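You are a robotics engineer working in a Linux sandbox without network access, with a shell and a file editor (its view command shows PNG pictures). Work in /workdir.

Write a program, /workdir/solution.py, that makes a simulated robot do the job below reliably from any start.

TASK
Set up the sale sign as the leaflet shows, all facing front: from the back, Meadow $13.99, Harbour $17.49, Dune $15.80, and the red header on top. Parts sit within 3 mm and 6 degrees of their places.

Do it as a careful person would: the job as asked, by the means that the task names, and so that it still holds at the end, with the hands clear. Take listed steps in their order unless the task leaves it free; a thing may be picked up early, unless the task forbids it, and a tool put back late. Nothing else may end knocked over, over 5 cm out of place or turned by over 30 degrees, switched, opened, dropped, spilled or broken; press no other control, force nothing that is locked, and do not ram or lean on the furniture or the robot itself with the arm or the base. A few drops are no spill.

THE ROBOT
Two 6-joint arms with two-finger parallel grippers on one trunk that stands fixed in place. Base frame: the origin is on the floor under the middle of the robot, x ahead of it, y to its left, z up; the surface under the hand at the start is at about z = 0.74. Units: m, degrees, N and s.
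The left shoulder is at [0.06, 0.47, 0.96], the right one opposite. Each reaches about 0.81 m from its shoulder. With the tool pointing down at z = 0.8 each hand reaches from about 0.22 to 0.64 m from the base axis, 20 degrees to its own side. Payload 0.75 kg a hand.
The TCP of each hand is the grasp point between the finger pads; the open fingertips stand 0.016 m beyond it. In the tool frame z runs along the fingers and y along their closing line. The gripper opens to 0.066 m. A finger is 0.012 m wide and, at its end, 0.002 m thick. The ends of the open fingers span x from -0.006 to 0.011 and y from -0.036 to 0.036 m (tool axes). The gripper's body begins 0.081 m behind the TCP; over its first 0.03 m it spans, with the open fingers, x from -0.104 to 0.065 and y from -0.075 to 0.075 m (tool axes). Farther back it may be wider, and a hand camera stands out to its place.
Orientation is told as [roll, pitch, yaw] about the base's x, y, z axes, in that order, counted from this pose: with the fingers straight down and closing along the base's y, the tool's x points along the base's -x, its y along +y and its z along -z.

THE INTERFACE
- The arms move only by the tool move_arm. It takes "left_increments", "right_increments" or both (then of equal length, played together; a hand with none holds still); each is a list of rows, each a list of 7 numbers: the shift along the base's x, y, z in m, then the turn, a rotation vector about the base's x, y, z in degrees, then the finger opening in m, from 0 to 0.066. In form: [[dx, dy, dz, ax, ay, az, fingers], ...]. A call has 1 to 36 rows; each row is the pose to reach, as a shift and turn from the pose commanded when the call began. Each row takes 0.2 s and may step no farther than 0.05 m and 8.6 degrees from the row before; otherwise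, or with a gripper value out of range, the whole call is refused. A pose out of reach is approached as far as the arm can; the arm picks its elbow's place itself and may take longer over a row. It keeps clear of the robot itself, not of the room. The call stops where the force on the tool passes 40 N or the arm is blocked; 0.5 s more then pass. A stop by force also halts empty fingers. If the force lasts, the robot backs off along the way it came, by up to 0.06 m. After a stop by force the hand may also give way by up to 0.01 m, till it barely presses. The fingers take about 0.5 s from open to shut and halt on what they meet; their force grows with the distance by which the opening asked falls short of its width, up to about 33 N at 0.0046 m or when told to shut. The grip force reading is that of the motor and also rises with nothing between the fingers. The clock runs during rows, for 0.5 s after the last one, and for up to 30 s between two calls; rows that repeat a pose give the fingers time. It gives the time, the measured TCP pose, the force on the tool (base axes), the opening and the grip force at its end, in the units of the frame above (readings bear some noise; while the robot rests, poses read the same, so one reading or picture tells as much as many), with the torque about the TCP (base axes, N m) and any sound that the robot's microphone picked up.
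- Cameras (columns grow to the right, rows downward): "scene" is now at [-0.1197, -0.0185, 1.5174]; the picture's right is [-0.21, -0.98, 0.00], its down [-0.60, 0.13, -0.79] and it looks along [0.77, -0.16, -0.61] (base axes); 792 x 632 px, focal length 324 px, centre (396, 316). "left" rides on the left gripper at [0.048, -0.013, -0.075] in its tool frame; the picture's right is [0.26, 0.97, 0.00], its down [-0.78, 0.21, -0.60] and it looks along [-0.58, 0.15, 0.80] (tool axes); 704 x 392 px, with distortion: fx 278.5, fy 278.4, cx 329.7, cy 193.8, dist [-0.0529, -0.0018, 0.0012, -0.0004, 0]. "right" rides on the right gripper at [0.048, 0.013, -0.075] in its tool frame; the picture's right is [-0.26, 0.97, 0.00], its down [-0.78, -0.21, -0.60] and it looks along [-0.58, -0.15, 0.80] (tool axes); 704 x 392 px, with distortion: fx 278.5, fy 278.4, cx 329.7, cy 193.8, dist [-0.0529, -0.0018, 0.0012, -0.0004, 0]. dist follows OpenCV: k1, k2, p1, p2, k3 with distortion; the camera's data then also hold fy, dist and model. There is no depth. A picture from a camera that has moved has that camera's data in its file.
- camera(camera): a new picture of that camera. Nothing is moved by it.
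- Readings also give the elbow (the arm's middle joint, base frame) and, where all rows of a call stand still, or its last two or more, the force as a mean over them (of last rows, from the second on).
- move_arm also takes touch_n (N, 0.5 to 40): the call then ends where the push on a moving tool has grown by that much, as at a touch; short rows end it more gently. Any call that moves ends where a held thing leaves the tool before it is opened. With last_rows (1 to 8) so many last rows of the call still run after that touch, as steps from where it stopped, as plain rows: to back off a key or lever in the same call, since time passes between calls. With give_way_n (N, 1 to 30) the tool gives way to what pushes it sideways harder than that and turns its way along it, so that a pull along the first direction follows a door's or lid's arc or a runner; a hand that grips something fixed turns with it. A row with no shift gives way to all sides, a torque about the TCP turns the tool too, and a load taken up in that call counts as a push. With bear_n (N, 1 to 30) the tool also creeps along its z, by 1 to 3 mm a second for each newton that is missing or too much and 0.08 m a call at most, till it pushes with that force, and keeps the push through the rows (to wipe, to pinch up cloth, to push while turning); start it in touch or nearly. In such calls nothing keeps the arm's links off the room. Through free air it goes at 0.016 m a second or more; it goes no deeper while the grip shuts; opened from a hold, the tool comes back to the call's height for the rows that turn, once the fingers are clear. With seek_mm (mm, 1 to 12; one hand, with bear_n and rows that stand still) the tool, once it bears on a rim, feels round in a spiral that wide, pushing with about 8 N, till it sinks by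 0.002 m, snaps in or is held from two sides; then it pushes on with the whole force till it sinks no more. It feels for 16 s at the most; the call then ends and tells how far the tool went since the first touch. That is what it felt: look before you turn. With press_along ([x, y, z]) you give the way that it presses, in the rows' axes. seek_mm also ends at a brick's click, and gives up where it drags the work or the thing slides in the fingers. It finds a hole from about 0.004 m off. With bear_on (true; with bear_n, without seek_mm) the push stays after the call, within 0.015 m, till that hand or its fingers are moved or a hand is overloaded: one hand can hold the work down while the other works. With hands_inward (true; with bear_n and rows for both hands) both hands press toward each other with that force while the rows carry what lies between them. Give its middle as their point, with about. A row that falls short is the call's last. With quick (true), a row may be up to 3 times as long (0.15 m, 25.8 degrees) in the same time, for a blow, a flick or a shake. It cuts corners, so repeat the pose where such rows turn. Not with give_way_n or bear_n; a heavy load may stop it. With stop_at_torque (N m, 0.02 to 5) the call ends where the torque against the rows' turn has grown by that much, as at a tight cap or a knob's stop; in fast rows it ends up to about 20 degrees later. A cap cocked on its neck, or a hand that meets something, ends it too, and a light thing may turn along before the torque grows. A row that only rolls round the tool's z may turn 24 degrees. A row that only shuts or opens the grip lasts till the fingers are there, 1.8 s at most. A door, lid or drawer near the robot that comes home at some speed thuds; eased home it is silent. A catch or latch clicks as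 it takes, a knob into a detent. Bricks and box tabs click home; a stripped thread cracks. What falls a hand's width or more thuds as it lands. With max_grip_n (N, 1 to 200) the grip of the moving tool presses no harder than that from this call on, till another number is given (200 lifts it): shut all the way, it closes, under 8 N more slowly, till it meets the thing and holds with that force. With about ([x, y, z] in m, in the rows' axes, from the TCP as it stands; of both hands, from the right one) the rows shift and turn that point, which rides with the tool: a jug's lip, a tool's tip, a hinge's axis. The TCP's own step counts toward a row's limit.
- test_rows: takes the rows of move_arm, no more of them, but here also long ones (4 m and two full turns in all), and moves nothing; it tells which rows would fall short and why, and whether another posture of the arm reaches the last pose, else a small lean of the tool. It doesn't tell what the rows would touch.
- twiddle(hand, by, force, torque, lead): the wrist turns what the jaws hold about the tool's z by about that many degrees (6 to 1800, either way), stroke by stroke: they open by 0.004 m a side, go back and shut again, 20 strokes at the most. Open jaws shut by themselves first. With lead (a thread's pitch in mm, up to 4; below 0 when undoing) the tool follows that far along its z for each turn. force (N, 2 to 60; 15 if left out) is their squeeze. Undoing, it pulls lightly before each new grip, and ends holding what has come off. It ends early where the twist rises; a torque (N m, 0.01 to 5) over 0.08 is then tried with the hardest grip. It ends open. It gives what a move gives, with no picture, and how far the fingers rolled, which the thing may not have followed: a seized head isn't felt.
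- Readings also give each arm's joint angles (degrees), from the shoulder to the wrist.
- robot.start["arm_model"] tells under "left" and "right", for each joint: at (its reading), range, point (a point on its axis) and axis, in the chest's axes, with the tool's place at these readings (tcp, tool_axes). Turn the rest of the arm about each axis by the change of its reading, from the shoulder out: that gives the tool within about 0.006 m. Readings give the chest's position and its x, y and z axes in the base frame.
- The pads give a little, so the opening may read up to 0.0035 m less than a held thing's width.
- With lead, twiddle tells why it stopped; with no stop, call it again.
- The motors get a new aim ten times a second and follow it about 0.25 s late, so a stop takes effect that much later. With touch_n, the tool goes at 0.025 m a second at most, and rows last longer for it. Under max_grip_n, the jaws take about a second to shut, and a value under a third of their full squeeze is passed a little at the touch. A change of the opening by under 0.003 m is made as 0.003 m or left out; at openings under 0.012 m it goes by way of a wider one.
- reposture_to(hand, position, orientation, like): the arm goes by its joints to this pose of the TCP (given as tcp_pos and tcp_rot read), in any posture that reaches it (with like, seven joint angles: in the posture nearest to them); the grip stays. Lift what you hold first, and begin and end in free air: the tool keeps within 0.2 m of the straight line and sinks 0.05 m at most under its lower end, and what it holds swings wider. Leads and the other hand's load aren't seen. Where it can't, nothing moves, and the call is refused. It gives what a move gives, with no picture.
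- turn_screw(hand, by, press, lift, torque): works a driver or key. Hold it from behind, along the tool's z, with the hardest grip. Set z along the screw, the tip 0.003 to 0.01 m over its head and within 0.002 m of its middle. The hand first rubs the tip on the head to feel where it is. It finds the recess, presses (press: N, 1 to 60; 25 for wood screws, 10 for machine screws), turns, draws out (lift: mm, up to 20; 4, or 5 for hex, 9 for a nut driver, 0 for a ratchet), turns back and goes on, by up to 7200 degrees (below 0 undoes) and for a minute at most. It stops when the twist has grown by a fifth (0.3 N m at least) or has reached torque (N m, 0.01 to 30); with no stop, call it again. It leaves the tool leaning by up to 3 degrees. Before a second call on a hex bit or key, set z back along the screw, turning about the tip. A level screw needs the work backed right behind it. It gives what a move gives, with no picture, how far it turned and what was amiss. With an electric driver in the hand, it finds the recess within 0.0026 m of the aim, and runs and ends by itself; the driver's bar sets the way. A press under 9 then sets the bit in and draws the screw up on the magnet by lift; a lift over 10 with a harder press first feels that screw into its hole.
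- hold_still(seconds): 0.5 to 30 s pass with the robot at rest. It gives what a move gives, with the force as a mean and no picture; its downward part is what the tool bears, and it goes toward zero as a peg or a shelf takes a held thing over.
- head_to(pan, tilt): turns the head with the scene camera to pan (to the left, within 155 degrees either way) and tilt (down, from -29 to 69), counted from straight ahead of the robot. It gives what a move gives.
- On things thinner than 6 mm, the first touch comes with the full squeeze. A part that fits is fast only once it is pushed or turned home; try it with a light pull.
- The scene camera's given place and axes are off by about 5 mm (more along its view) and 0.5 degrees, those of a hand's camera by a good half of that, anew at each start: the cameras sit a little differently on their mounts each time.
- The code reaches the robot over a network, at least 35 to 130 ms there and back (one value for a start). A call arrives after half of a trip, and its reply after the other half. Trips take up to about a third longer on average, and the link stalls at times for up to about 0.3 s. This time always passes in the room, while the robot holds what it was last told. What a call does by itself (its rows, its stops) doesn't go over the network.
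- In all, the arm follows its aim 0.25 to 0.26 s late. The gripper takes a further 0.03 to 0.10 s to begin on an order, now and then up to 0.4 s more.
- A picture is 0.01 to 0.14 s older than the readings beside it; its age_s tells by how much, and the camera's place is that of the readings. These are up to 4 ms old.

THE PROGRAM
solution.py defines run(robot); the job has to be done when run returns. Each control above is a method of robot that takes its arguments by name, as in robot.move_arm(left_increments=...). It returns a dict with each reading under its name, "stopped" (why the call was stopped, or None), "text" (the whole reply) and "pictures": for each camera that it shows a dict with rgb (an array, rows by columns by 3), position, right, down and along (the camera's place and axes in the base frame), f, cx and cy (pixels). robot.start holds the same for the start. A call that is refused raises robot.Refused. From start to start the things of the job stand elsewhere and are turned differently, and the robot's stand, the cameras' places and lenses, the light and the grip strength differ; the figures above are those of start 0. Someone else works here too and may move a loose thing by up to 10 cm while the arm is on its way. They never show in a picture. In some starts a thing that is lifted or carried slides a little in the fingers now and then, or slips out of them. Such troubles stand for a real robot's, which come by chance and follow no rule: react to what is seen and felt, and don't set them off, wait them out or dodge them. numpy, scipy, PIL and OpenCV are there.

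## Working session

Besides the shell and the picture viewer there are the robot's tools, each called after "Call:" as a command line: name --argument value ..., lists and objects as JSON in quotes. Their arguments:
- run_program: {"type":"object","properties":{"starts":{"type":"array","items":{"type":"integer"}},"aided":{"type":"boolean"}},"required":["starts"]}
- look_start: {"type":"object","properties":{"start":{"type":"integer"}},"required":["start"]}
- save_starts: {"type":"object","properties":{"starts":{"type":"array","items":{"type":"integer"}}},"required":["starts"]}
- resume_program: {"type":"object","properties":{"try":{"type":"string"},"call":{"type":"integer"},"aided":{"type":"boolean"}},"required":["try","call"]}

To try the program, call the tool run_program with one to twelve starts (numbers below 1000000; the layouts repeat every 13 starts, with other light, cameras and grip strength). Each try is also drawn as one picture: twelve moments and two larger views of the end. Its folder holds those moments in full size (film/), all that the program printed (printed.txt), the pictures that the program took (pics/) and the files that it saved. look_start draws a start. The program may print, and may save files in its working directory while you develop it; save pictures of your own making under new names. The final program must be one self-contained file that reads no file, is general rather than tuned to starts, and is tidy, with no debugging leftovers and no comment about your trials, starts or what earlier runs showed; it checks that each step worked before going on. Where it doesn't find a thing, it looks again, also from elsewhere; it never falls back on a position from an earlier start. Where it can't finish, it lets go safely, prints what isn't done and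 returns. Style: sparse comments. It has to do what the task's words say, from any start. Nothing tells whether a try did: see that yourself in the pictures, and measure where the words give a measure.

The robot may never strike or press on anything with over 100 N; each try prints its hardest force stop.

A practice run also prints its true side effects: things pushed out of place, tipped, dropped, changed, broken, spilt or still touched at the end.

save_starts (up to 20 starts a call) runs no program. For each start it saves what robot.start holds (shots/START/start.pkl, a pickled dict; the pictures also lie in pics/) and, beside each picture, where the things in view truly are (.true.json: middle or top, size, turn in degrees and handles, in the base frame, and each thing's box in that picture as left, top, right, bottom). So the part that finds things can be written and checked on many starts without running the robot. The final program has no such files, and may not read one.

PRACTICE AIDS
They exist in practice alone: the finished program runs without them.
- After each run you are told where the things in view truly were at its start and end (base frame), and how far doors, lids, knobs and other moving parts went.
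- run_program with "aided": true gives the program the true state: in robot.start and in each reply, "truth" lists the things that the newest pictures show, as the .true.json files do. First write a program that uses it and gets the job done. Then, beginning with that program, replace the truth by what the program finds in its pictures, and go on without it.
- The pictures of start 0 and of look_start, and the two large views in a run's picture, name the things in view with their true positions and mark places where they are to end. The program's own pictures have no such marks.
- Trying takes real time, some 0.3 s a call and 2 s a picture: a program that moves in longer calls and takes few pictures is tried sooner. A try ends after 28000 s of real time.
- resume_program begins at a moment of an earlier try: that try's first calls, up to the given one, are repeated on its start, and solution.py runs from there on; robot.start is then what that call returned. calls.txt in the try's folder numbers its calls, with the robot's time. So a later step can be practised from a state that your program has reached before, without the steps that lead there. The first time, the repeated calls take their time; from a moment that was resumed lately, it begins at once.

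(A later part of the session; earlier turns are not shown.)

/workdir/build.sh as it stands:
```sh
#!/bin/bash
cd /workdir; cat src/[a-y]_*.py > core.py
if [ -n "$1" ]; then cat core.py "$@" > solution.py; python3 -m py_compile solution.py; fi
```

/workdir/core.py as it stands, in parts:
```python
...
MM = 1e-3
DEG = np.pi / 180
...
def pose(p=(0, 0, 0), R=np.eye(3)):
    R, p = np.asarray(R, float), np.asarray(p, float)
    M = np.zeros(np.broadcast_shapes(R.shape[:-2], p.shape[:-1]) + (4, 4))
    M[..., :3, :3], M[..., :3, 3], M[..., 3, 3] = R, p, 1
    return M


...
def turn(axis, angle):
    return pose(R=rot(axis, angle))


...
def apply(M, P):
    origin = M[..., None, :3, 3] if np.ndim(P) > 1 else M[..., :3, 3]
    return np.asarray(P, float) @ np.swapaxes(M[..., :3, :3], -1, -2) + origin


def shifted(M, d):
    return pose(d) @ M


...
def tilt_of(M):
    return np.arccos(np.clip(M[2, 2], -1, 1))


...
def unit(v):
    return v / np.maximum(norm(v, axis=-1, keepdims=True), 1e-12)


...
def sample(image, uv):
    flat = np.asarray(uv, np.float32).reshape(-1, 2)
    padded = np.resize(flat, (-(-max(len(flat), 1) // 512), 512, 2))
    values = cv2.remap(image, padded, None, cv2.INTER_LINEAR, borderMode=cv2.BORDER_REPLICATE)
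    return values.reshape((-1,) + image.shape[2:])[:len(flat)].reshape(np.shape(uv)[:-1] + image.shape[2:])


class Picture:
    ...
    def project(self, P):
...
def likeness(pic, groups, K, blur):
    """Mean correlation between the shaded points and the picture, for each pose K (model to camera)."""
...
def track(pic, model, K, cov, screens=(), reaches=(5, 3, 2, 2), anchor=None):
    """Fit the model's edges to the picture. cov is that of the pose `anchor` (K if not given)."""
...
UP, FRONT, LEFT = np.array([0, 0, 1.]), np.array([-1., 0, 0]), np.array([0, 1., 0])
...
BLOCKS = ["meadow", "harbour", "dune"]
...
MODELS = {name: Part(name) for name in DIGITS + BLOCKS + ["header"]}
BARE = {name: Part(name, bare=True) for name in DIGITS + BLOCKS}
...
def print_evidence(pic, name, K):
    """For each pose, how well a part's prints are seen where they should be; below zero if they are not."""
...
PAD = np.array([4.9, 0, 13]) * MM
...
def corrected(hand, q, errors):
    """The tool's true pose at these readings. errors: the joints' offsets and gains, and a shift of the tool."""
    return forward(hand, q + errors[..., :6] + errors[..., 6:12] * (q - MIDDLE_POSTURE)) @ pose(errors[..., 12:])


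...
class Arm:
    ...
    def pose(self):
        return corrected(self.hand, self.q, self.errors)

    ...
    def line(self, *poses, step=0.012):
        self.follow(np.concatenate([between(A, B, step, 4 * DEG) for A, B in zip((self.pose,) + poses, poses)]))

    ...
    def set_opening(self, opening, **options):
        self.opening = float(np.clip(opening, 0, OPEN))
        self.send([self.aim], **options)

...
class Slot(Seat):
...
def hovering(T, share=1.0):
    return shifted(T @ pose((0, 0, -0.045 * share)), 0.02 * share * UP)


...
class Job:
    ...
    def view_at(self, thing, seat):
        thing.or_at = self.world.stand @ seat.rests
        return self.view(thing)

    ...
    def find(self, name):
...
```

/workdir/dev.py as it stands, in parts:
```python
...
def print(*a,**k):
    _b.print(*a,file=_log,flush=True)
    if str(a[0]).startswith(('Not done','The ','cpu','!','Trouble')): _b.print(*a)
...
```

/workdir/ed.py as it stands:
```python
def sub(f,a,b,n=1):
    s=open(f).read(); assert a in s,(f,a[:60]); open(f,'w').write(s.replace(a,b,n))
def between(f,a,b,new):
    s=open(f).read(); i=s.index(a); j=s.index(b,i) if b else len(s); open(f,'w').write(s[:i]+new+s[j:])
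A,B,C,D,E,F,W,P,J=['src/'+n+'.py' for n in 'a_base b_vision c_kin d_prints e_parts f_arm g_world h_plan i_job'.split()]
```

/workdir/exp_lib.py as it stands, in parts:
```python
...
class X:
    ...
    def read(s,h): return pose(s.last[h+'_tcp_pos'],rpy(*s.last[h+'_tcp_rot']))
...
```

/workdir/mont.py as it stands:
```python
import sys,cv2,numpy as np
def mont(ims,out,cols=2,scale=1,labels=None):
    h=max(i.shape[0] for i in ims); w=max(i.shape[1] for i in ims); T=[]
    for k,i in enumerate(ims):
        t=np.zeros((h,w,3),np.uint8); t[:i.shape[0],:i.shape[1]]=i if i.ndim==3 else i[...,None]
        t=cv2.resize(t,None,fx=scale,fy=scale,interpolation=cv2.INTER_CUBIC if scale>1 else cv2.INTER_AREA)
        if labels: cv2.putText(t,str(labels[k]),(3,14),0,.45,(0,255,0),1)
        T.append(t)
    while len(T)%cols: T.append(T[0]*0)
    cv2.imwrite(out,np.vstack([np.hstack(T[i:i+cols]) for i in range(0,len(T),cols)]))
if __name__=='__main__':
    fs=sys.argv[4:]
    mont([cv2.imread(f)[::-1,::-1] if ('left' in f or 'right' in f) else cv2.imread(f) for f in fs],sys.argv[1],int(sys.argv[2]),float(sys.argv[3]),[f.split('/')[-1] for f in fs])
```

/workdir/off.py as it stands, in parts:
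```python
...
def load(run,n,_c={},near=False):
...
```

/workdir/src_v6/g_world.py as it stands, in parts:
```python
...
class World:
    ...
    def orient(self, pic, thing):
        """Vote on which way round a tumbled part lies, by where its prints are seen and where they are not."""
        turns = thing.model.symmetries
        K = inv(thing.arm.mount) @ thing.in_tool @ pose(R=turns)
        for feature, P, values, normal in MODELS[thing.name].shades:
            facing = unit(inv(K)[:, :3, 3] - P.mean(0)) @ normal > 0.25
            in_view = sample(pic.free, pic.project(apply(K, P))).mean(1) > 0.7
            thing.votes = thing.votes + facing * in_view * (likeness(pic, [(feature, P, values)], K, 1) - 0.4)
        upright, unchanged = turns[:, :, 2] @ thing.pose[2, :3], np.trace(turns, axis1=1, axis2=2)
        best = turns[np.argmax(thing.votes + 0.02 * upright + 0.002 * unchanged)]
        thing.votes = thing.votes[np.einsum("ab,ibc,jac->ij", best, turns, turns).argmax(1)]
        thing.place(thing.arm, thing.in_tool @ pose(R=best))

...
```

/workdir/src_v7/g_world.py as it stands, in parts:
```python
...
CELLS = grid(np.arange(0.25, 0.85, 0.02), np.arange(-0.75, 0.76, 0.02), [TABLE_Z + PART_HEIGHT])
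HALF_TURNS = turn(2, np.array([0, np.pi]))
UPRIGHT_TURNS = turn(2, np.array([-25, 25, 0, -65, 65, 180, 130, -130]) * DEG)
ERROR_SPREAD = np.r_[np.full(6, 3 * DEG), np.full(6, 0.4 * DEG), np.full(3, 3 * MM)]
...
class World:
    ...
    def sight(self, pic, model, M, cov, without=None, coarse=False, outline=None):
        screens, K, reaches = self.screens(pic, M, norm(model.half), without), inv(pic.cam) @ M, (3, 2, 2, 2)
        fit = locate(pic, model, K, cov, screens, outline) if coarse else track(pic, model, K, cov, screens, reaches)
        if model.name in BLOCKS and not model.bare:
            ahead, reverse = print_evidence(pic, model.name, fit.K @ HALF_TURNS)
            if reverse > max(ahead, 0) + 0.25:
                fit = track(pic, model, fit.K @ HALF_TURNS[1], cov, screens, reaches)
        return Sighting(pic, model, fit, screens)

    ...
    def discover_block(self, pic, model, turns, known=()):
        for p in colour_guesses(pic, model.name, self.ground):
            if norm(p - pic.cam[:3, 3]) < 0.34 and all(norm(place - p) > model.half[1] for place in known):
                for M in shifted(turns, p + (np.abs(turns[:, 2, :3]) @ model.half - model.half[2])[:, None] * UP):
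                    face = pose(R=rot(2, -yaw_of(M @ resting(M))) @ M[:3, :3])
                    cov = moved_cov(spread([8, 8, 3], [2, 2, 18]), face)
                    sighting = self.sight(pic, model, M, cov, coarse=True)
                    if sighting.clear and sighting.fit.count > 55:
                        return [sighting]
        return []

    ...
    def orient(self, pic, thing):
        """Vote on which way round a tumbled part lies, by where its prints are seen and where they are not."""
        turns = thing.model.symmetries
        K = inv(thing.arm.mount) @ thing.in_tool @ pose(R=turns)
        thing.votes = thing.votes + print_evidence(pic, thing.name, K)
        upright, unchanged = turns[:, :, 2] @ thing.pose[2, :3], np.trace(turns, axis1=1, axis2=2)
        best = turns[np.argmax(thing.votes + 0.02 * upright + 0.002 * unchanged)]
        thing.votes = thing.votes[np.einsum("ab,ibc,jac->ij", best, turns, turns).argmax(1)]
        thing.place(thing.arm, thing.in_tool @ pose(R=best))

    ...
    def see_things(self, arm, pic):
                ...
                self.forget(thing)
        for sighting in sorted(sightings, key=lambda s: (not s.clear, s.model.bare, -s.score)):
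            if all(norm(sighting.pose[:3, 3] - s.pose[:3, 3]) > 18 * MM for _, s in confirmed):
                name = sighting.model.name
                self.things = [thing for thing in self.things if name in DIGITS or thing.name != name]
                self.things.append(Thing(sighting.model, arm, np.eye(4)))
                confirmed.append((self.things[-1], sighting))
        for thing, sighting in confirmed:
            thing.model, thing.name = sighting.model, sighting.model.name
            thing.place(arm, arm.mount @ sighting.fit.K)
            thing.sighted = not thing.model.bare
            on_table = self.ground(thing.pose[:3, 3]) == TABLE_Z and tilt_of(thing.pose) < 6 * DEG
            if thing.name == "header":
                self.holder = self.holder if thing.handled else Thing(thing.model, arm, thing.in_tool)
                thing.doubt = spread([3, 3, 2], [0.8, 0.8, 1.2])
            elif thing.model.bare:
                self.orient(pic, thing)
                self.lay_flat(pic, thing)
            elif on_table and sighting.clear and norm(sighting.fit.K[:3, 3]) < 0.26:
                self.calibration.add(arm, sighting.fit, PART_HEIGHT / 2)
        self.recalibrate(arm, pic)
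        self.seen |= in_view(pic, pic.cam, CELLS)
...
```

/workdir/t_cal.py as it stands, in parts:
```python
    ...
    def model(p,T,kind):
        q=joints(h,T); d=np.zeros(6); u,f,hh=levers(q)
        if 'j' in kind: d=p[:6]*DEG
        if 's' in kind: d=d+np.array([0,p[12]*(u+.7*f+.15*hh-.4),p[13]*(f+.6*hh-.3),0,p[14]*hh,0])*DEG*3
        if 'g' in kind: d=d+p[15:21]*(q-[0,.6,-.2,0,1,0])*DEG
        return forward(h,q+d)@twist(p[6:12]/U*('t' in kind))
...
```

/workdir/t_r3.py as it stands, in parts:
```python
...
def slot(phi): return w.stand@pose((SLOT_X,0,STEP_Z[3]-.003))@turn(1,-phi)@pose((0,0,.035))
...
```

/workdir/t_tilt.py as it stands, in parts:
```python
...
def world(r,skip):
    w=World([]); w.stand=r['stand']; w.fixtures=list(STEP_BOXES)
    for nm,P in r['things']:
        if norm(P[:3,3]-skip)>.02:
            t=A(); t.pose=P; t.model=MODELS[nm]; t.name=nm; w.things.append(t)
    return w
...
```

View /tmp/m.png

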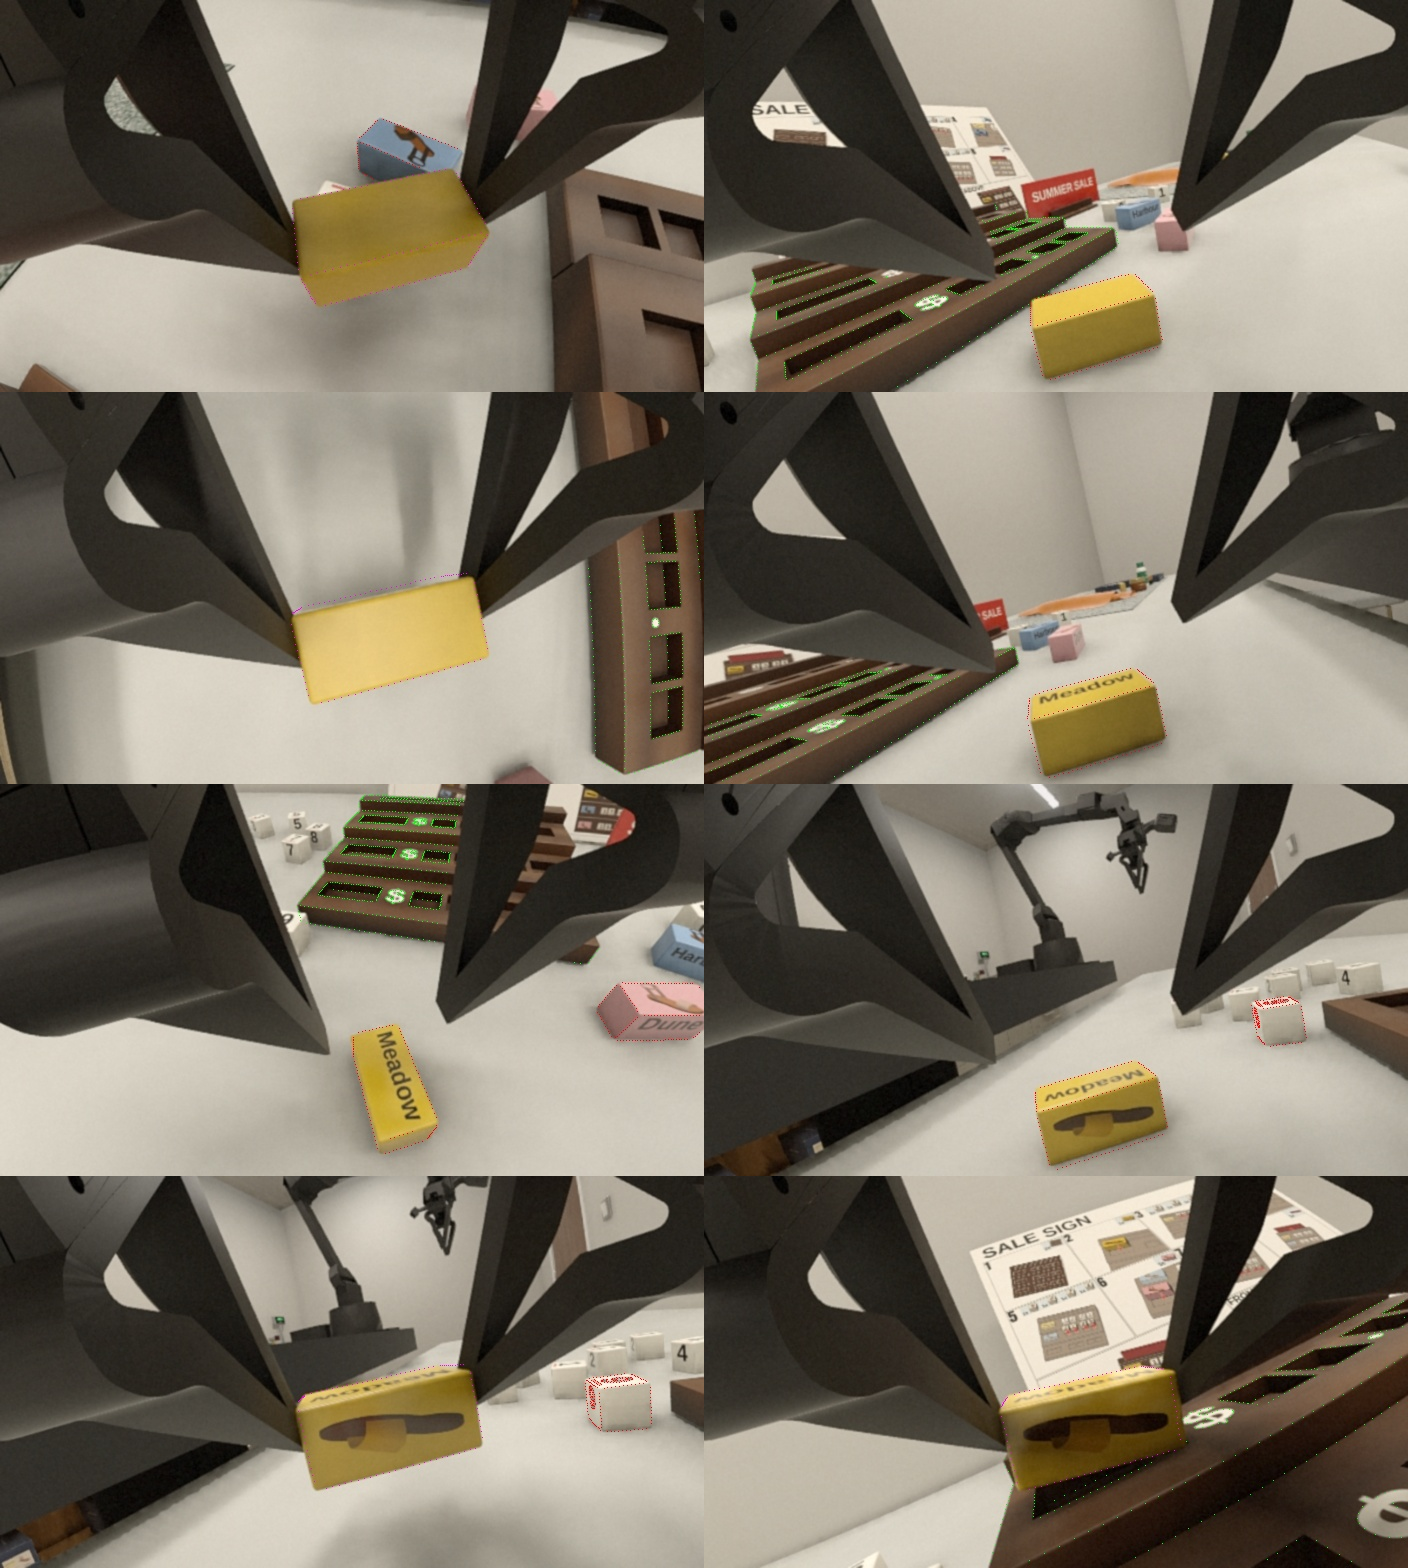

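```bash
cd /workdir; cat > t_ev.py <<'E'
from off import *
import sys
run=sys.argv[1]; name=sys.argv[2]; turns=BARE[name].symmetries
for n in map(int,sys.argv[3:]):
    pic=load(run,n); held=pic.r['held'] and pic.r['held'][0]==name
    if held: pic=load(run,n,near=True)
    M=inv(pic.r['mount'])@pic.r['held'][1] if held else [inv(pic.cam)@P for nm,P in pic.r['things'] if nm==name][0]
    K=M@pose(R=turns); row=[]
    for feature,P,values,normal in MODELS[name].shades:
        facing=unit(inv(K)[:,:3,3]-P.mean(0))@normal
        iv=sample(pic.free,pic.project(apply(K,P))).mean(1)
        c=likeness(pic,[(feature,P,values)],K,1)
        row.append(['%4.2f'%x if f>.25 and v>.7 else '  - ' for x,f,v in zip(c,facing,iv)])
    print(n,'H' if held else ' ',' | '.join(a+' '+b for a,b in zip(*row)))
print([tuple(t[:,2].round().astype(int)) for t in turns])
E
python3 t_ev.py 030_start71 meadow 15 16 17 19 21 22 24 26 27 28 30 31 32 33 36 50 51 70 71 196 | sed 's/np.int64//g'
```

```text
15     -  -0.32 |   -    -  | 0.55   -  | 0.96 0.74 |   -  0.33 | -0.16   -  |   -    -  | 0.05 0.30
16     -    -  |   -  -0.04 |   -  0.02 |   -    -  | -0.13   -  |   -    -  | 0.02   -  |   -    - 
17   0.06   -  | 0.14 -0.02 |   -  -0.04 |   -    -  | -0.03   -  |   -  0.20 | -0.05 0.26 |   -    - 
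19 H   -    -  |   -  0.00 | 0.08 0.06 | 0.03   -  | -0.00 -0.20 |   -    -  | -0.17   -  |   -  0.08
21     -    -  |   -  0.04 |   -  -0.10 |   -    -  | 0.00   -  |   -    -  | -0.12   -  |   -    - 
22   -0.05   -  | -0.03 0.26 |   -  -0.37 |   -    -  | -0.06   -  |   -  0.08 | -0.13 -0.09 |   -    - 
24 H   -    -  |   -  0.00 |   -  0.02 |   -    -  | -0.07   -  |   -    -  | -0.01   -  |   -    - 
26     -    -  |   -  -0.05 |   -  -0.02 |   -    -  | 0.01   -  |   -    -  | -0.02   -  |   -    - 
27     -    -  |   -  -0.03 |   -  -0.14 |   -    -  | -0.10   -  |   -    -  | -0.12   -  |   -    - 
28 H   -    -  |   -  0.01 |   -  -0.19 |   -    -  | -0.09   -  |   -    -  | -0.18   -  |   -    - 
30     -    -  |   -  -0.33 | 0.48 0.04 | 0.57   -  | -0.20 -0.14 |   -    -  | -0.16   -  |   -  0.79
31     -    -  |   -    -  | 0.23   -  | 0.42   -  |   -  -0.16 |   -    -  |   -    -  |   -  0.91
32     -  -0.12 |   -    -  | 0.19   -  | 0.43 0.38 |   -  0.11 | 0.11   -  |   -    -  | 0.60 0.36
33 H   -  0.26 |   -    -  |   -    -  |   -  0.30 |   -    -  | 0.58   -  |   -    -  | 0.81   - 
36 H   -  0.28 |   -    -  |   -    -  |   -  0.37 |   -    -  | 0.57   -  |   -    -  | 0.86   - 
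50     -  0.03 |   -    -  | 0.28   -  | 0.48 0.38 |   -  0.09 | 0.21   -  |   -    -  | 0.65 0.26
51     -  0.04 |   -    -  | 0.26   -  | 0.47 0.38 |   -  0.08 | 0.21   -  |   -    -  | 0.64 0.27
70     -    -  |   -  -0.11 | 0.15 -0.30 | 0.45   -  | -0.28 0.11 |   -    -  | -0.35   -  |   -  0.35
71     -    -  |   -  -0.11 |   -  0.46 |   -    -  | 0.18   -  |   -    -  | -0.11   -  |   -    - 
196     -    -  |   -  -0.11 | -0.15 -0.13 | 0.13   -  | -0.20 -0.19 |   -    -  | -0.22   -  |   -  -0.06
[((0), (0), (-1)), ((0), (0), (-1)), ((0), (0), (1)), ((0), (0), (1)), ((1), (0), (0)), ((-1), (0), (0)), ((1), (0), (0)), ((-1), (0), (0))]
```

```bash
cd /workdir; for s in 68 70; do echo == $s; awk '/===== the header/{f=1} f' runs/030_start$s/log.txt | awk '/drop_in/{f=1} f' | grep -E "inspect|straighten|lean|Trouble" | sed -E 's/\[[^]]*hea[^]]*\]//' | cut -c1-110 | head -24; done; grep -B7 -A3 "not gripped" runs/030_start68/log.txt | cut -c1-140
```

```text
== 68
L151 c549 r S0.93/187  lean4.7 pitch-0.3 z819 off[-3.5  0.2  0.6 -0.6 -4.  -0.5]
L152 c551 r S0.94/2107  lean4.7 pitch-0.2 z820 off[-2.9 -0.9 -0.1 -0.1 -4.5 -0. ]
  -- straighten c551
L153 c553 r S0.90/1233  lean4.4 pitch-0.1 z821 off[-3.3 -2.3  1.2 -0.2 -4.3 -0.3]
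L154 c561 r S0.93/1997  lean5.6 pitch-0.1 z819 off[-3.1  0.8 -0.3  0.1 -5.4  0.1]
L155 c563 r S0.93/1922  lean5.6 pitch-0.1 z820 off[-3.4  0.6 -0.1 -0.  -5.4  0. ]
  -- straighten c563
L156 c565 r S0.90/1318  lean5.6 pitch-0.2 z821 off[-3.7 -0.8  1.1 -0.3 -5.4 -0.3]
L157 c573 r S0.89/280  lean5.6 pitch-0.1 z819 off[-2.5  0.8 -0.9  0.5 -4.7  0.5]
L158 c575 r S0.94/2133  lean5.6 pitch-0.3 z820 off[-3.9  0.3  0.2 -0.2 -5.4 -0.2]
  -- straighten c575
L159 c577 r S0.89/1289  lean5.4 pitch-0.2 z821 off[-3.8 -0.6  1.2 -0.1 -5.3 -0.3]
L160 c586 r S0.93/2050  lean5.5 pitch-0.3 z820 off[-3.6  0.5 -0.  -0.1 -5.3 -0.1]
L161 c588 r S0.94/2007  lean5.7 pitch-0.3 z820 off[-3.5  0.5  0.1 -0.  -5.6 -0. ]
  -- straighten c588
L162 c590 r S0.90/1204  lean5.5 pitch-0.2 z821 off[-3.6 -0.9  1.1 -0.2 -5.3 -0.4]
L163 c598 r S0.93/2038  lean5.4 pitch-0.1 z819 off[-3.1  0.8 -0.4  0.1 -5.3  0.1]
L164 c600 r S0.93/1970  lean5.5 pitch-0.2 z820 off[-3.8  0.3  0.2 -0.1 -5.4 -0.1]
  -- straighten c600
L165 c602 r S0.90/1293  lean5.4 pitch-0.1 z821 off[-3.8 -0.9  1.3 -0.1 -5.3 -0.3]
L166 c612 r S0.94/2050  lean-0.0 pitch-0.1 z819 off[-0.3  0.7 -0.4  0.   0.2  0. ]
  -- inspect c612
L167 c614 r S0.95/2068  lean0.2 pitch-0.2 z819 off[-0.4  0.5 -0.  -0.  -0.1 -0.1]
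L168 c616 r S0.92/925  lean-0.1 pitch-0.0 z819 off[-1.6  1.1  0.3  0.   0.7  0.1]
== 70
L148 c524 r S0.97/472  lean-2.8 pitch0.1 z819 off[ 1.1 -0.8 -0.2  0.3  2.9  0.3]
L149 c526 r S0.95/2190  lean-2.7 pitch0.2 z818 off[ 2.3 -0.3 -0.9  0.3  2.6  0.4]
  -- straighten c526
L150 c528 r S0.94/1390  lean-3.0 pitch-0.2 z819 off[ 0.9 -0.4  0.3  0.1  2.8 -0.1]
L151 c536 r S0.94/2044  lean5.1 pitch0.1 z819 off[-3.1 -0.1 -0.5  0.2 -5.1  0.1]
L152 c538 r S0.94/2028  lean5.4 pitch0.1 z819 off[-3.  -0.2 -0.6  0.2 -5.3  0.2]
  -- straighten c538
L153 c540 r S0.94/1204  lean5.0 pitch-0.6 z819 off[-4.4 -1.9  1.  -0.3 -5.1 -0.3]
L154 c550 r S0.96/473  lean5.3 pitch-0.1 z819 off[-3.5  0.8 -0.2  0.2 -5.2  0.1]
L155 c552 r S0.95/2188  lean5.7 pitch0.2 z819 off[-2.6  1.2 -0.7  0.2 -5.7  0.2]
  -- straighten c552
L156 c554 r S0.94/1287  lean5.2 pitch-0.6 z820 off[-4.3 -1.   1.3 -0.3 -5.4 -0.3]
L157 c562 r S0.97/478  lean5.2 pitch0.0 z819 off[-3.5  0.9 -0.2  0.2 -5.1  0.1]
L158 c564 r S0.95/2182  lean5.5 pitch0.2 z819 off[-2.7  1.2 -0.7  0.2 -5.5  0.2]
  -- straighten c564
L159 c566 r S0.93/1317  lean5.3 pitch-0.6 z819 off[-4.3 -0.3  0.7 -0.2 -5.4 -0.2]
L160 c574 r S0.97/481  lean5.2 pitch-0.1 z819 off[-3.5  0.9 -0.1  0.2 -5.1  0.1]
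L161 c576 r S0.95/2188  lean5.6 pitch0.2 z819 off[-2.4  1.4 -0.9  0.3 -5.6  0.3]
  -- straighten c576
L162 c578 r S0.94/1303  lean5.3 pitch-0.5 z820 off[-4.  -0.6  1.1 -0.3 -5.5 -0.3]
L163 c586 r S0.97/458  lean5.4 pitch-0.1 z819 off[-3.5  0.9 -0.1  0.1 -5.3  0. ]
L164 c588 r S0.95/2185  lean5.7 pitch0.2 z819 off[-2.7  1.2 -0.6  0.2 -5.6  0.2]
  -- straighten c588
L165 c590 r S0.94/1289  lean5.3 pitch-0.3 z819 off[-4.1  0.1  0.6 -0.1 -5.4 -0.2]
L49 c179 l [9 7 2]
L50 c184 l H9 0.90/0.87 G[-0.3 -0.1  1.2] y0.1 r-0.2 t17.5 gap24.8 [7]
  -- set_down c184
L51 c186 l S0.82/336 H9 0.87/0.90 G[-0.  -0.1  1. ] y0.1 r-0.5 t17.4 gap24.8 [9 2]
L52 c191 l S0.88/534 [9 9]
  -- reach c191
L53 c195 r S0.81/1201 [9 2]
Trouble: the 9 is not gripped well, or is stuck.
  -- reach c202
L54 c204 r S0.80/1231 [2 9]
Trouble: the 9 is not where it was, or can't be reached.
```

```bash
cd /workdir; cat > t_str.py <<'E'
from off import *
import sys
run=sys.argv[1]; D=pickle.load(open(f'runs/{run}/dev.pkl','rb')); S=Slot()
L=open(f'runs/{run}/log.txt').read().split('\n')
for i,l in enumerate(L):
    if 'straighten' in l:
        ls=[x for x in L[i:] if x.startswith('L')][:2]; n=int(ls[0].split()[0][1:]); r=D['pics'][n]
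        k=[k for k,m in enumerate(D['moves']) if np.allclose(m[5],r['q'])][-1]; place=r['stand']@S.pose; out=[]
        for m in D['moves'][k+1:k+7]:
            h,q0,a0,path,aim,q1,held=m; f=lambda q:apply(inv(place)@corrected(h,q,r['errors']),PAD)*1e3
            if f(path[-1])[2]>25 and out and f(q0)[2]<20: break
            out=[f(q0),f(path[-1]),f(q1)]; T=inv(place)@corrected(h,q1,r['errors'])
        print(n,*[o.round(1) for o in out],'y-axis',T[:3,1].round(2),ls[0].split('lean')[1][:4],'->',ls[1].split('lean')[1][:4])
E
for r in 030_start70 030_start68 029_start59; do python3 t_str.py $r | head -12; done
```

```text
150 [  1.8 -87.1  12.3] [ -0.  -88.2  13.1] [ -3.7 -86.8  11.9] y-axis [-0.96  0.13 -0.24] -3.0 -> 5.1 
153 [ -4.3 -90.2  12.9] [  0.  -89.4  11.5] [ -2.5 -88.9  12.8] y-axis [-0.96  0.1  -0.25] 5.0  -> 5.3 
156 [ -4.  -87.4  14.5] [ -0.  -89.   14.7] [ -2.2 -87.6  14.4] y-axis [-0.96  0.11 -0.27] 5.2  -> 5.2 
159 [ -3.9 -87.5  13.2] [  0.  -88.8  13. ] [ -3.6 -87.6  13.4] y-axis [-0.96  0.1  -0.27] 5.3  -> 5.2 
162 [ -4.6 -87.3  14.2] [ -0.  -88.2  14.3] [ -3.  -87.3  14.4] y-axis [-0.96  0.1  -0.27] 5.3  -> 5.4 
165 [ -3.9 -87.1  14. ] [ -0. -88.  14.] [ -3.1 -86.9  13.7] y-axis [-0.96  0.1  -0.27] 5.3  -> 5.4 
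168 [ -4.2 -88.2  14.2] [  0.  -88.9  13.2] [ -2.7 -88.4  14. ] y-axis [-0.96  0.1  -0.27] 5.0  -> 5.3 
171 [ -4.  -87.2  13.9] [ -0.  -87.3  13.7] [ -2.8 -87.2  13.7] y-axis [-0.96  0.11 -0.26] 5.3  -> 5.4 
174 [ -3.6 -86.4  13.1] [ -0. -87.  14.] [ -2.1 -86.   13.2] y-axis [-0.96  0.1  -0.27] 5.3  -> 5.5 
180 [ -3.7 -86.4  13.9] [  0.  -87.9  12.9] [ -3.2 -86.5  13.7] y-axis [-0.96  0.1  -0.27] 5.4  -> 5.3 
183 [ -3.7 -86.7  12.1] [  0.  -86.8  12. ] [ -3.2 -86.6  12.2] y-axis [-0.96  0.1  -0.26] 5.2  -> 5.5 
186 [ -3.9 -89.1   9.5] [ -0.  -88.4  13.1] [ -2.7 -88.9   9.7] y-axis [-0.96  0.11 -0.26] 5.3  -> 5.6 
153 [ -3.5 -87.   12.6] [ -0.  -88.9  14.5] [ -2.6 -86.4  12.4] y-axis [-0.97  0.1  -0.24] 4.4  -> 5.6 
156 [ -3.6 -85.9  12.8] [  0.  -87.3  13.1] [ -2.8 -85.9  12.9] y-axis [-0.96  0.11 -0.26] 5.6  -> 5.6 
159 [ -3.7 -88.7   9.6] [  0.  -87.7  13.7] [ -2.2 -88.4  10.3] y-axis [-0.96  0.11 -0.27] 5.4  -> 5.5 
162 [ -3.7 -87.5  13.6] [ -0.  -88.3  13.2] [ -3.  -87.2  13.8] y-axis [-0.96  0.11 -0.27] 5.5  -> 5.4 
165 [ -5.5 -90.7  16.1] [ -0.  -87.8  11.9] [  0.2 -90.6  15.4] y-axis [-0.96  0.11 -0.25] 5.4  -> -0.0
9 [ -5.8 -93.2  17.3] [  0.  -85.5  17. ] [ -0.9 -91.8  17.4] y-axis [-0.96  0.11 -0.27] 5.8  -> 0.7 
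18 [ -6.  -89.8  14.6] [  0.  -84.5  14.4] [  1.  -89.4  14.8] y-axis [-0.95  0.11 -0.28] 6.1  -> 0.9 
24 [  2.8 -87.3  16.1] [  0.  -83.8  15.5] [  1.2 -87.1  16.1] y-axis [-0.93  0.21 -0.3 ] -4.2 -> 4.8 
27 [ -4.5 -90.8  14.1] [  0.  -86.4  15. ] [ -2.  -90.7  14.4] y-axis [-0.96  0.11 -0.26] 4.8  -> 0.0 
39 [ -5.8 -89.4  14.7] [ -0.  -85.2  14. ] [ -0.3 -89.3  14.7] y-axis [-0.95  0.11 -0.28] 6.2  -> 0.8 
48 [ -6.  -89.5  15.9] [  0.  -84.8  16.2] [  0.  -89.1  16.3] y-axis [-0.95  0.11 -0.28] 6.2  -> 0.7 
```

```bash
cd /workdir; python3 - <<'E'
from ed import *
between(J,'''        back = -apply(inv(self.world.stand @ self.slot.pose) @ arm.pose, PAD)[0]''','''        arm.set_opening(0.04)
        arm.line(shifted(arm.pose, 0.02 * UP), hovering(arm.pose))
        self.view_at(thing, self.slot)''','''        arm.set_opening(0, max_grip_n=4)
        for _ in range(6):
            back = 0.4 * MM - apply(inv(self.world.stand @ self.slot.pose) @ arm.pose, PAD)[0]
            if along or abs(back) > 0.9 * MM:
                arm.line(shifted(arm.pose, self.world.stand[:3, :3] @ [back, along, 0]))
            along = 0
''')
E
./build.sh; cat > t_ev2.py <<'E'
from off import *
import sys
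R=[]
for run in sys.argv[1:]:
    L=[l for l in open(f'runs/{run}/log.txt') if l.startswith('L')]
    for n,l in enumerate(L):
        seen=l[l.rfind(' [',0,l.find(' lean') if ' lean' in l else (l.find(' off') if ' off' in l else None)):]
        names=[b for b in BLOCKS if (b[:3]+' ' in seen or b[:3]+']' in seen or ' H'+b[:3] in l)]
        if not names: continue
        for name in names:
            r=pickle.load(open(f'runs/{run}/dev.pkl','rb'))['pics'][n] if 0 else load(run,n).r
            held=bool(r['held'] and r['held'][0]==name); pic=load(run,n,near=held)
            M=inv(r['mount'])@r['held'][1] if held else [inv(pic.cam)@P for nm,P in r['things'] if nm==name][0]
            turns=BARE[name].symmetries; i=np.trace(turns,axis1=1,axis2=2).argmax(); K=M@pose(R=turns); C=[]
            for feature,P,values,normal in MODELS[name].shades:
                ok=(unit(inv(K)[:,:3,3]-P.mean(0))@normal>.25)&(sample(pic.free,pic.project(apply(K,P))).mean(1)>.7)
                C.append(np.where(ok,likeness(pic,[(feature,P,values)],K,1),np.nan))
            C=np.array(C); e=np.nansum(C-.4,0); own=e[i]; other=np.delete(e,i).max(); mx=np.nanmax(np.r_[C[:,i],-1])
            R.append((held,norm(M[:3,3]),own,other,mx))
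            if other>max(own,0)+.1 or -1<mx<.45: print(run[-7:],n,name,'H'*held,'d%.2f'%norm(M[:3,3]),C[:,i],'own %.2f other %.2f'%(own,other),C[:,np.argmax(np.where(np.arange(8)==i,-9,e))])
R=np.array(R); print(len(R))
for h in (0,1):
    S=R[R[:,0]==h]; print(h,len(S),'none',(S[:,4]==-1).sum(),'max corr',np.percentile(S[S[:,4]>-1,4],[1,5,10,50]),'own-other',np.percentile(S[:,2]-S[:,3],[1,5,10,50]))
E
python3 t_ev2.py $(ls runs | grep -E "^030_" | grep -v 71) 2>&1 | tail -42 | cut -c1-130
```

```text
start65 65 harbour H d0.10 [0.4 nan] own -0.00 other 0.00 [nan nan]
start65 111 dune H d0.10 [-0.29   nan] own -0.69 other 0.00 [nan nan]
start67 88 dune H d0.10 [0.41  nan] own 0.01 other 0.00 [nan nan]
start67 89 dune H d0.10 [0.42  nan] own 0.02 other 0.00 [nan nan]
start69 96 dune H d0.10 [-0.2  nan] own -0.60 other 0.00 [nan nan]
start72 104 dune H d0.10 [0.41  nan] own 0.01 other 0.00 [nan nan]
start72 105 dune H d0.10 [0.45  nan] own 0.05 other 0.00 [nan nan]
start73 38 harbour  d0.19 [ nan 0.42] own 0.02 other 0.00 [nan nan]
start75 96 dune H d0.10 [-0.26   nan] own -0.66 other 0.00 [nan nan]
625
0 489 none 44 max corr [0.53 0.73 0.77 0.93] own-other [0.   0.   0.14 0.54]
1 136 none 21 max corr [-0.25  0.42  0.5   0.76] own-other [-0.64  0.    0.    0.27]
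```

```bash
cd /workdir; python3 - <<'E'
from ed import *
sub(W,'''            ahead, reverse = print_evidence(pic, model.name, fit.K @ HALF_TURNS)
            if reverse > max(ahead, 0) + 0.25:
                fit = track(pic, model, fit.K @ HALF_TURNS[1], cov, screens, reaches)
''','''            turned = fit.K @ pose(R=BARE[model.name].symmetries)
            evidence = print_evidence(pic, model.name, turned)
            if evidence.max() > max(print_evidence(pic, model.name, fit.K), 0) + 0.18:
                fit = track(pic, model, turned[evidence.argmax()], cov, screens, reaches)
''')
sub(W,'''HALF_TURNS = turn(2, np.array([0, np.pi]))
''','')
sub(E,'''unit(inv(K)[:, :3, 3] - P.mean(0)) @ normal > 0.25
        in_view = sample(pic.free, pic.project(apply(K, P))).mean(1) > 0.7''','''unit(inv(K)[..., :3, 3] - P.mean(0)) @ normal > 0.25
        in_view = sample(pic.free, pic.project(apply(K, P))).mean(-1) > 0.7''')
sub(W,'''                    if sighting.clear and sighting.fit.count > 55:
''','''                    told = model.bare or print_evidence(pic, model.name, sighting.fit.K) > 0.15
                    if told and sighting.clear and sighting.fit.count > 55:
''')
sub(W,'''            thing.model, thing.name = sighting.model, sighting.model.name
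''','''            thing.model, thing.name = sighting.model, sighting.model.name
            if not thing.model.bare:
                thing.votes = 0
                if tilt_of(sighting.pose) > 45 * DEG:
                    thing.model = BARE.get(thing.name, thing.model)
''')
sub(W,'''thing.votes + print_evidence(pic, thing.name, K)''','''np.maximum(thing.votes, -0.5) + print_evidence(pic, thing.name, K)''')
E
./build.sh; cat st_slip.py; sed -n '/def see_things/,/def misfit/p' src/g_world.py
```

```text
_lift=Job.lift; _rng=np.random.default_rng(int(_time.time())); _todo=set(_rng.choice(['meadow','harbour','dune'],2,replace=False))|set(_rng.choice(list('1394750'),4,replace=False))
def _l(self,arm,thing):
    _lift(self,arm,thing)
    if thing.name in _todo:
        _todo.remove(thing.name)
        for _ in range(300):
            p=np.array([_rng.uniform(.36,.5),arm.side*_rng.uniform(0,.33),TABLE_Z+_rng.uniform(.05,.07)]); p[2]+=self.world.ground(p)-TABLE_Z
            T=pose(p,(twist(np.r_[0,0,0,_rng.normal(size=3)*.7])@arm.pose)[:3,:3])
            if np.isfinite(strain(arm,T)) and tilt_of(T@thing.in_tool)>35*DEG and crowding(T[None,None],OPEN,self.world.boxes(thing),.02)[0]<.5 and room(apply(T@thing.in_tool,thing.model.corners()),self.world.boxes(thing))>.015: break
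        else: return
        self.travel(arm,T); print('! drop',thing.name,(p*1e3).round(),'c%d'%DEV['calls'])
        arm.set_opening(OPEN); self.robot.hold_still(seconds=1); arm.set_opening(0); raise Mishap('dropped')
Job.lift=_l
    def see_things(self, arm, pic):
        sightings, confirmed = self.discover(pic), []
        for thing in list(self.things):
            distance = norm(thing.pose[:3, 3] - pic.cam[:3, 3])
            here = [s for s in sightings if norm(s.pose[:3, 3] - thing.pose[:3, 3]) < 18 * MM]
            sightings = [s for s in sightings if s not in here]
            share = self.share_in_view(pic, thing) if distance < (0.4 if thing.name == "header" else 0.26) else 0
            found = any(s.clear and s.model is MODELS[thing.name] for s in here)
            if share > (0.2 if thing.name == "header" else 0.33) and not found:
                here += [self.resight(pic, thing, M, thing.doubt) for M in (thing.pose, *thing.or_at)]
            fitting = [s for s in here
                       if s.good and (s.model is thing.model or s.clear and not s.model.bare and not thing.seat)]
            if fitting:
                confirmed.append((thing, max(fitting, key=lambda s: (not s.model.bare, s.score))))
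            elif share > 0.85 and not thing.seat and max(s.score for s in here) < 0.7:
                self.forget(thing)
        for sighting in sorted(sightings, key=lambda s: (not s.clear, s.model.bare, -s.score)):
            if all(norm(sighting.pose[:3, 3] - s.pose[:3, 3]) > 18 * MM for _, s in confirmed):
                name = sighting.model.name
                self.things = [thing for thing in self.things if name in DIGITS or thing.name != name]
                self.things.append(Thing(sighting.model, arm, np.eye(4)))
                confirmed.append((self.things[-1], sighting))
        for thing, sighting in confirmed:
            thing.model, thing.name = sighting.model, sighting.model.name
            if not thing.model.bare:
                thing.votes = 0
                if tilt_of(sighting.pose) > 45 * DEG:
                    thing.model = BARE.get(thing.name, thing.model)
            thing.place(arm, arm.mount @ sighting.fit.K)
            thing.sighted = not thing.model.bare
            on_table = self.ground(thing.pose[:3, 3]) == TABLE_Z and tilt_of(thing.pose) < 6 * DEG
            if thing.name == "header":
                self.holder = self.holder if thing.handled else Thing(thing.model, arm, thing.in_tool)
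                thing.doubt = spread([3, 3, 2], [0.8, 0.8, 1.2])
            elif thing.model.bare:
                self.orient(pic, thing)
                self.lay_flat(pic, thing)
            elif on_table and sighting.clear and norm(sighting.fit.K[:3, 3]) < 0.26:
                self.calibration.add(arm, sighting.fit, PART_HEIGHT / 2)
        self.recalibrate(arm, pic)
        self.seen |= in_view(pic, pic.cam, CELLS)
        return [thing for thing, _ in confirmed]

    def misfit(self, thing, seat):
```

```bash
cd /workdir && ls && wc -l src/*.py && ls runs | tail -15
```

```text
__pycache__
boot.pkl
boot.py
boot2.pkl
boot2.py
boot3.py
build.sh
core.py
core_027.py
core_030.py
core_old.py
dev.py
dollar.py
e1.py
e2.py
e3.py
e4.py
e5.py
e6.py
ed.py
exp_lib.py
fing.pkl
fing.py
fing2.py
frD.pkl
full.py
geo.py
hf.pkl
ik.py
kin.py
lib0.py
log_a.pkl
log_b.pkl
log_c.pkl
mont.py
obs.pkl
off.py
p1.txt
p2.txt
pics
runs
shots
show.py
sign0.pkl
sign1.pkl
sign2.pkl
signfit.py
signfit2.py
signfit3.py
sm.py
solution.py
src
src_v1
src_v2
src_v3
src_v4
src_v5
src_v6
src_v7
st_drop.py
st_head.py
st_lean.py
st_one.py
st_slip.py
start0
t_b.py
t_bal.py
t_bare.py
t_body.py
t_cal.py
t_det.py
t_err.py
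t_ev.py
t_ev2.py
t_face.py
t_fit.py
t_flip.py
t_fp.py
t_fr.py
t_fr2.py
t_fr3.py
t_fs.py
t_g.py
t_h2.py
t_h3.py
t_h4.py
t_h5.py
t_head.py
t_hh.py
t_hp.py
t_hs.py
t_hz.py
t_leaf.py
t_low.py
t_low2.py
t_m.py
t_m2.py
t_m3.py
t_mv.py
t_mv2.py
t_plan.py
t_r2.py
t_r3.py
t_r4.py
t_reach.py
t_s2.py
t_scale.py
t_scene.py
t_sign.py
t_stand2.py
t_str.py
t_tilt.py
t_tu.py
t_turn.py
t_x.py
t_y.py
true.pkl
unused.py
v
vis0.py
    85 src/a_base.py
   370 src/b_vision.py
    67 src/c_kin.py
    66 src/d_prints.py
   242 src/e_parts.py
   167 src/f_arm.py
   393 src/g_world.py
   341 src/h_plan.py
   398 src/i_job.py
  2129 total
027_start63
028_start54
029_start59
030_start64
030_start65
030_start66
030_start67
030_start68
030_start69
030_start70
030_start71
030_start72
030_start73
030_start74
030_start75
```

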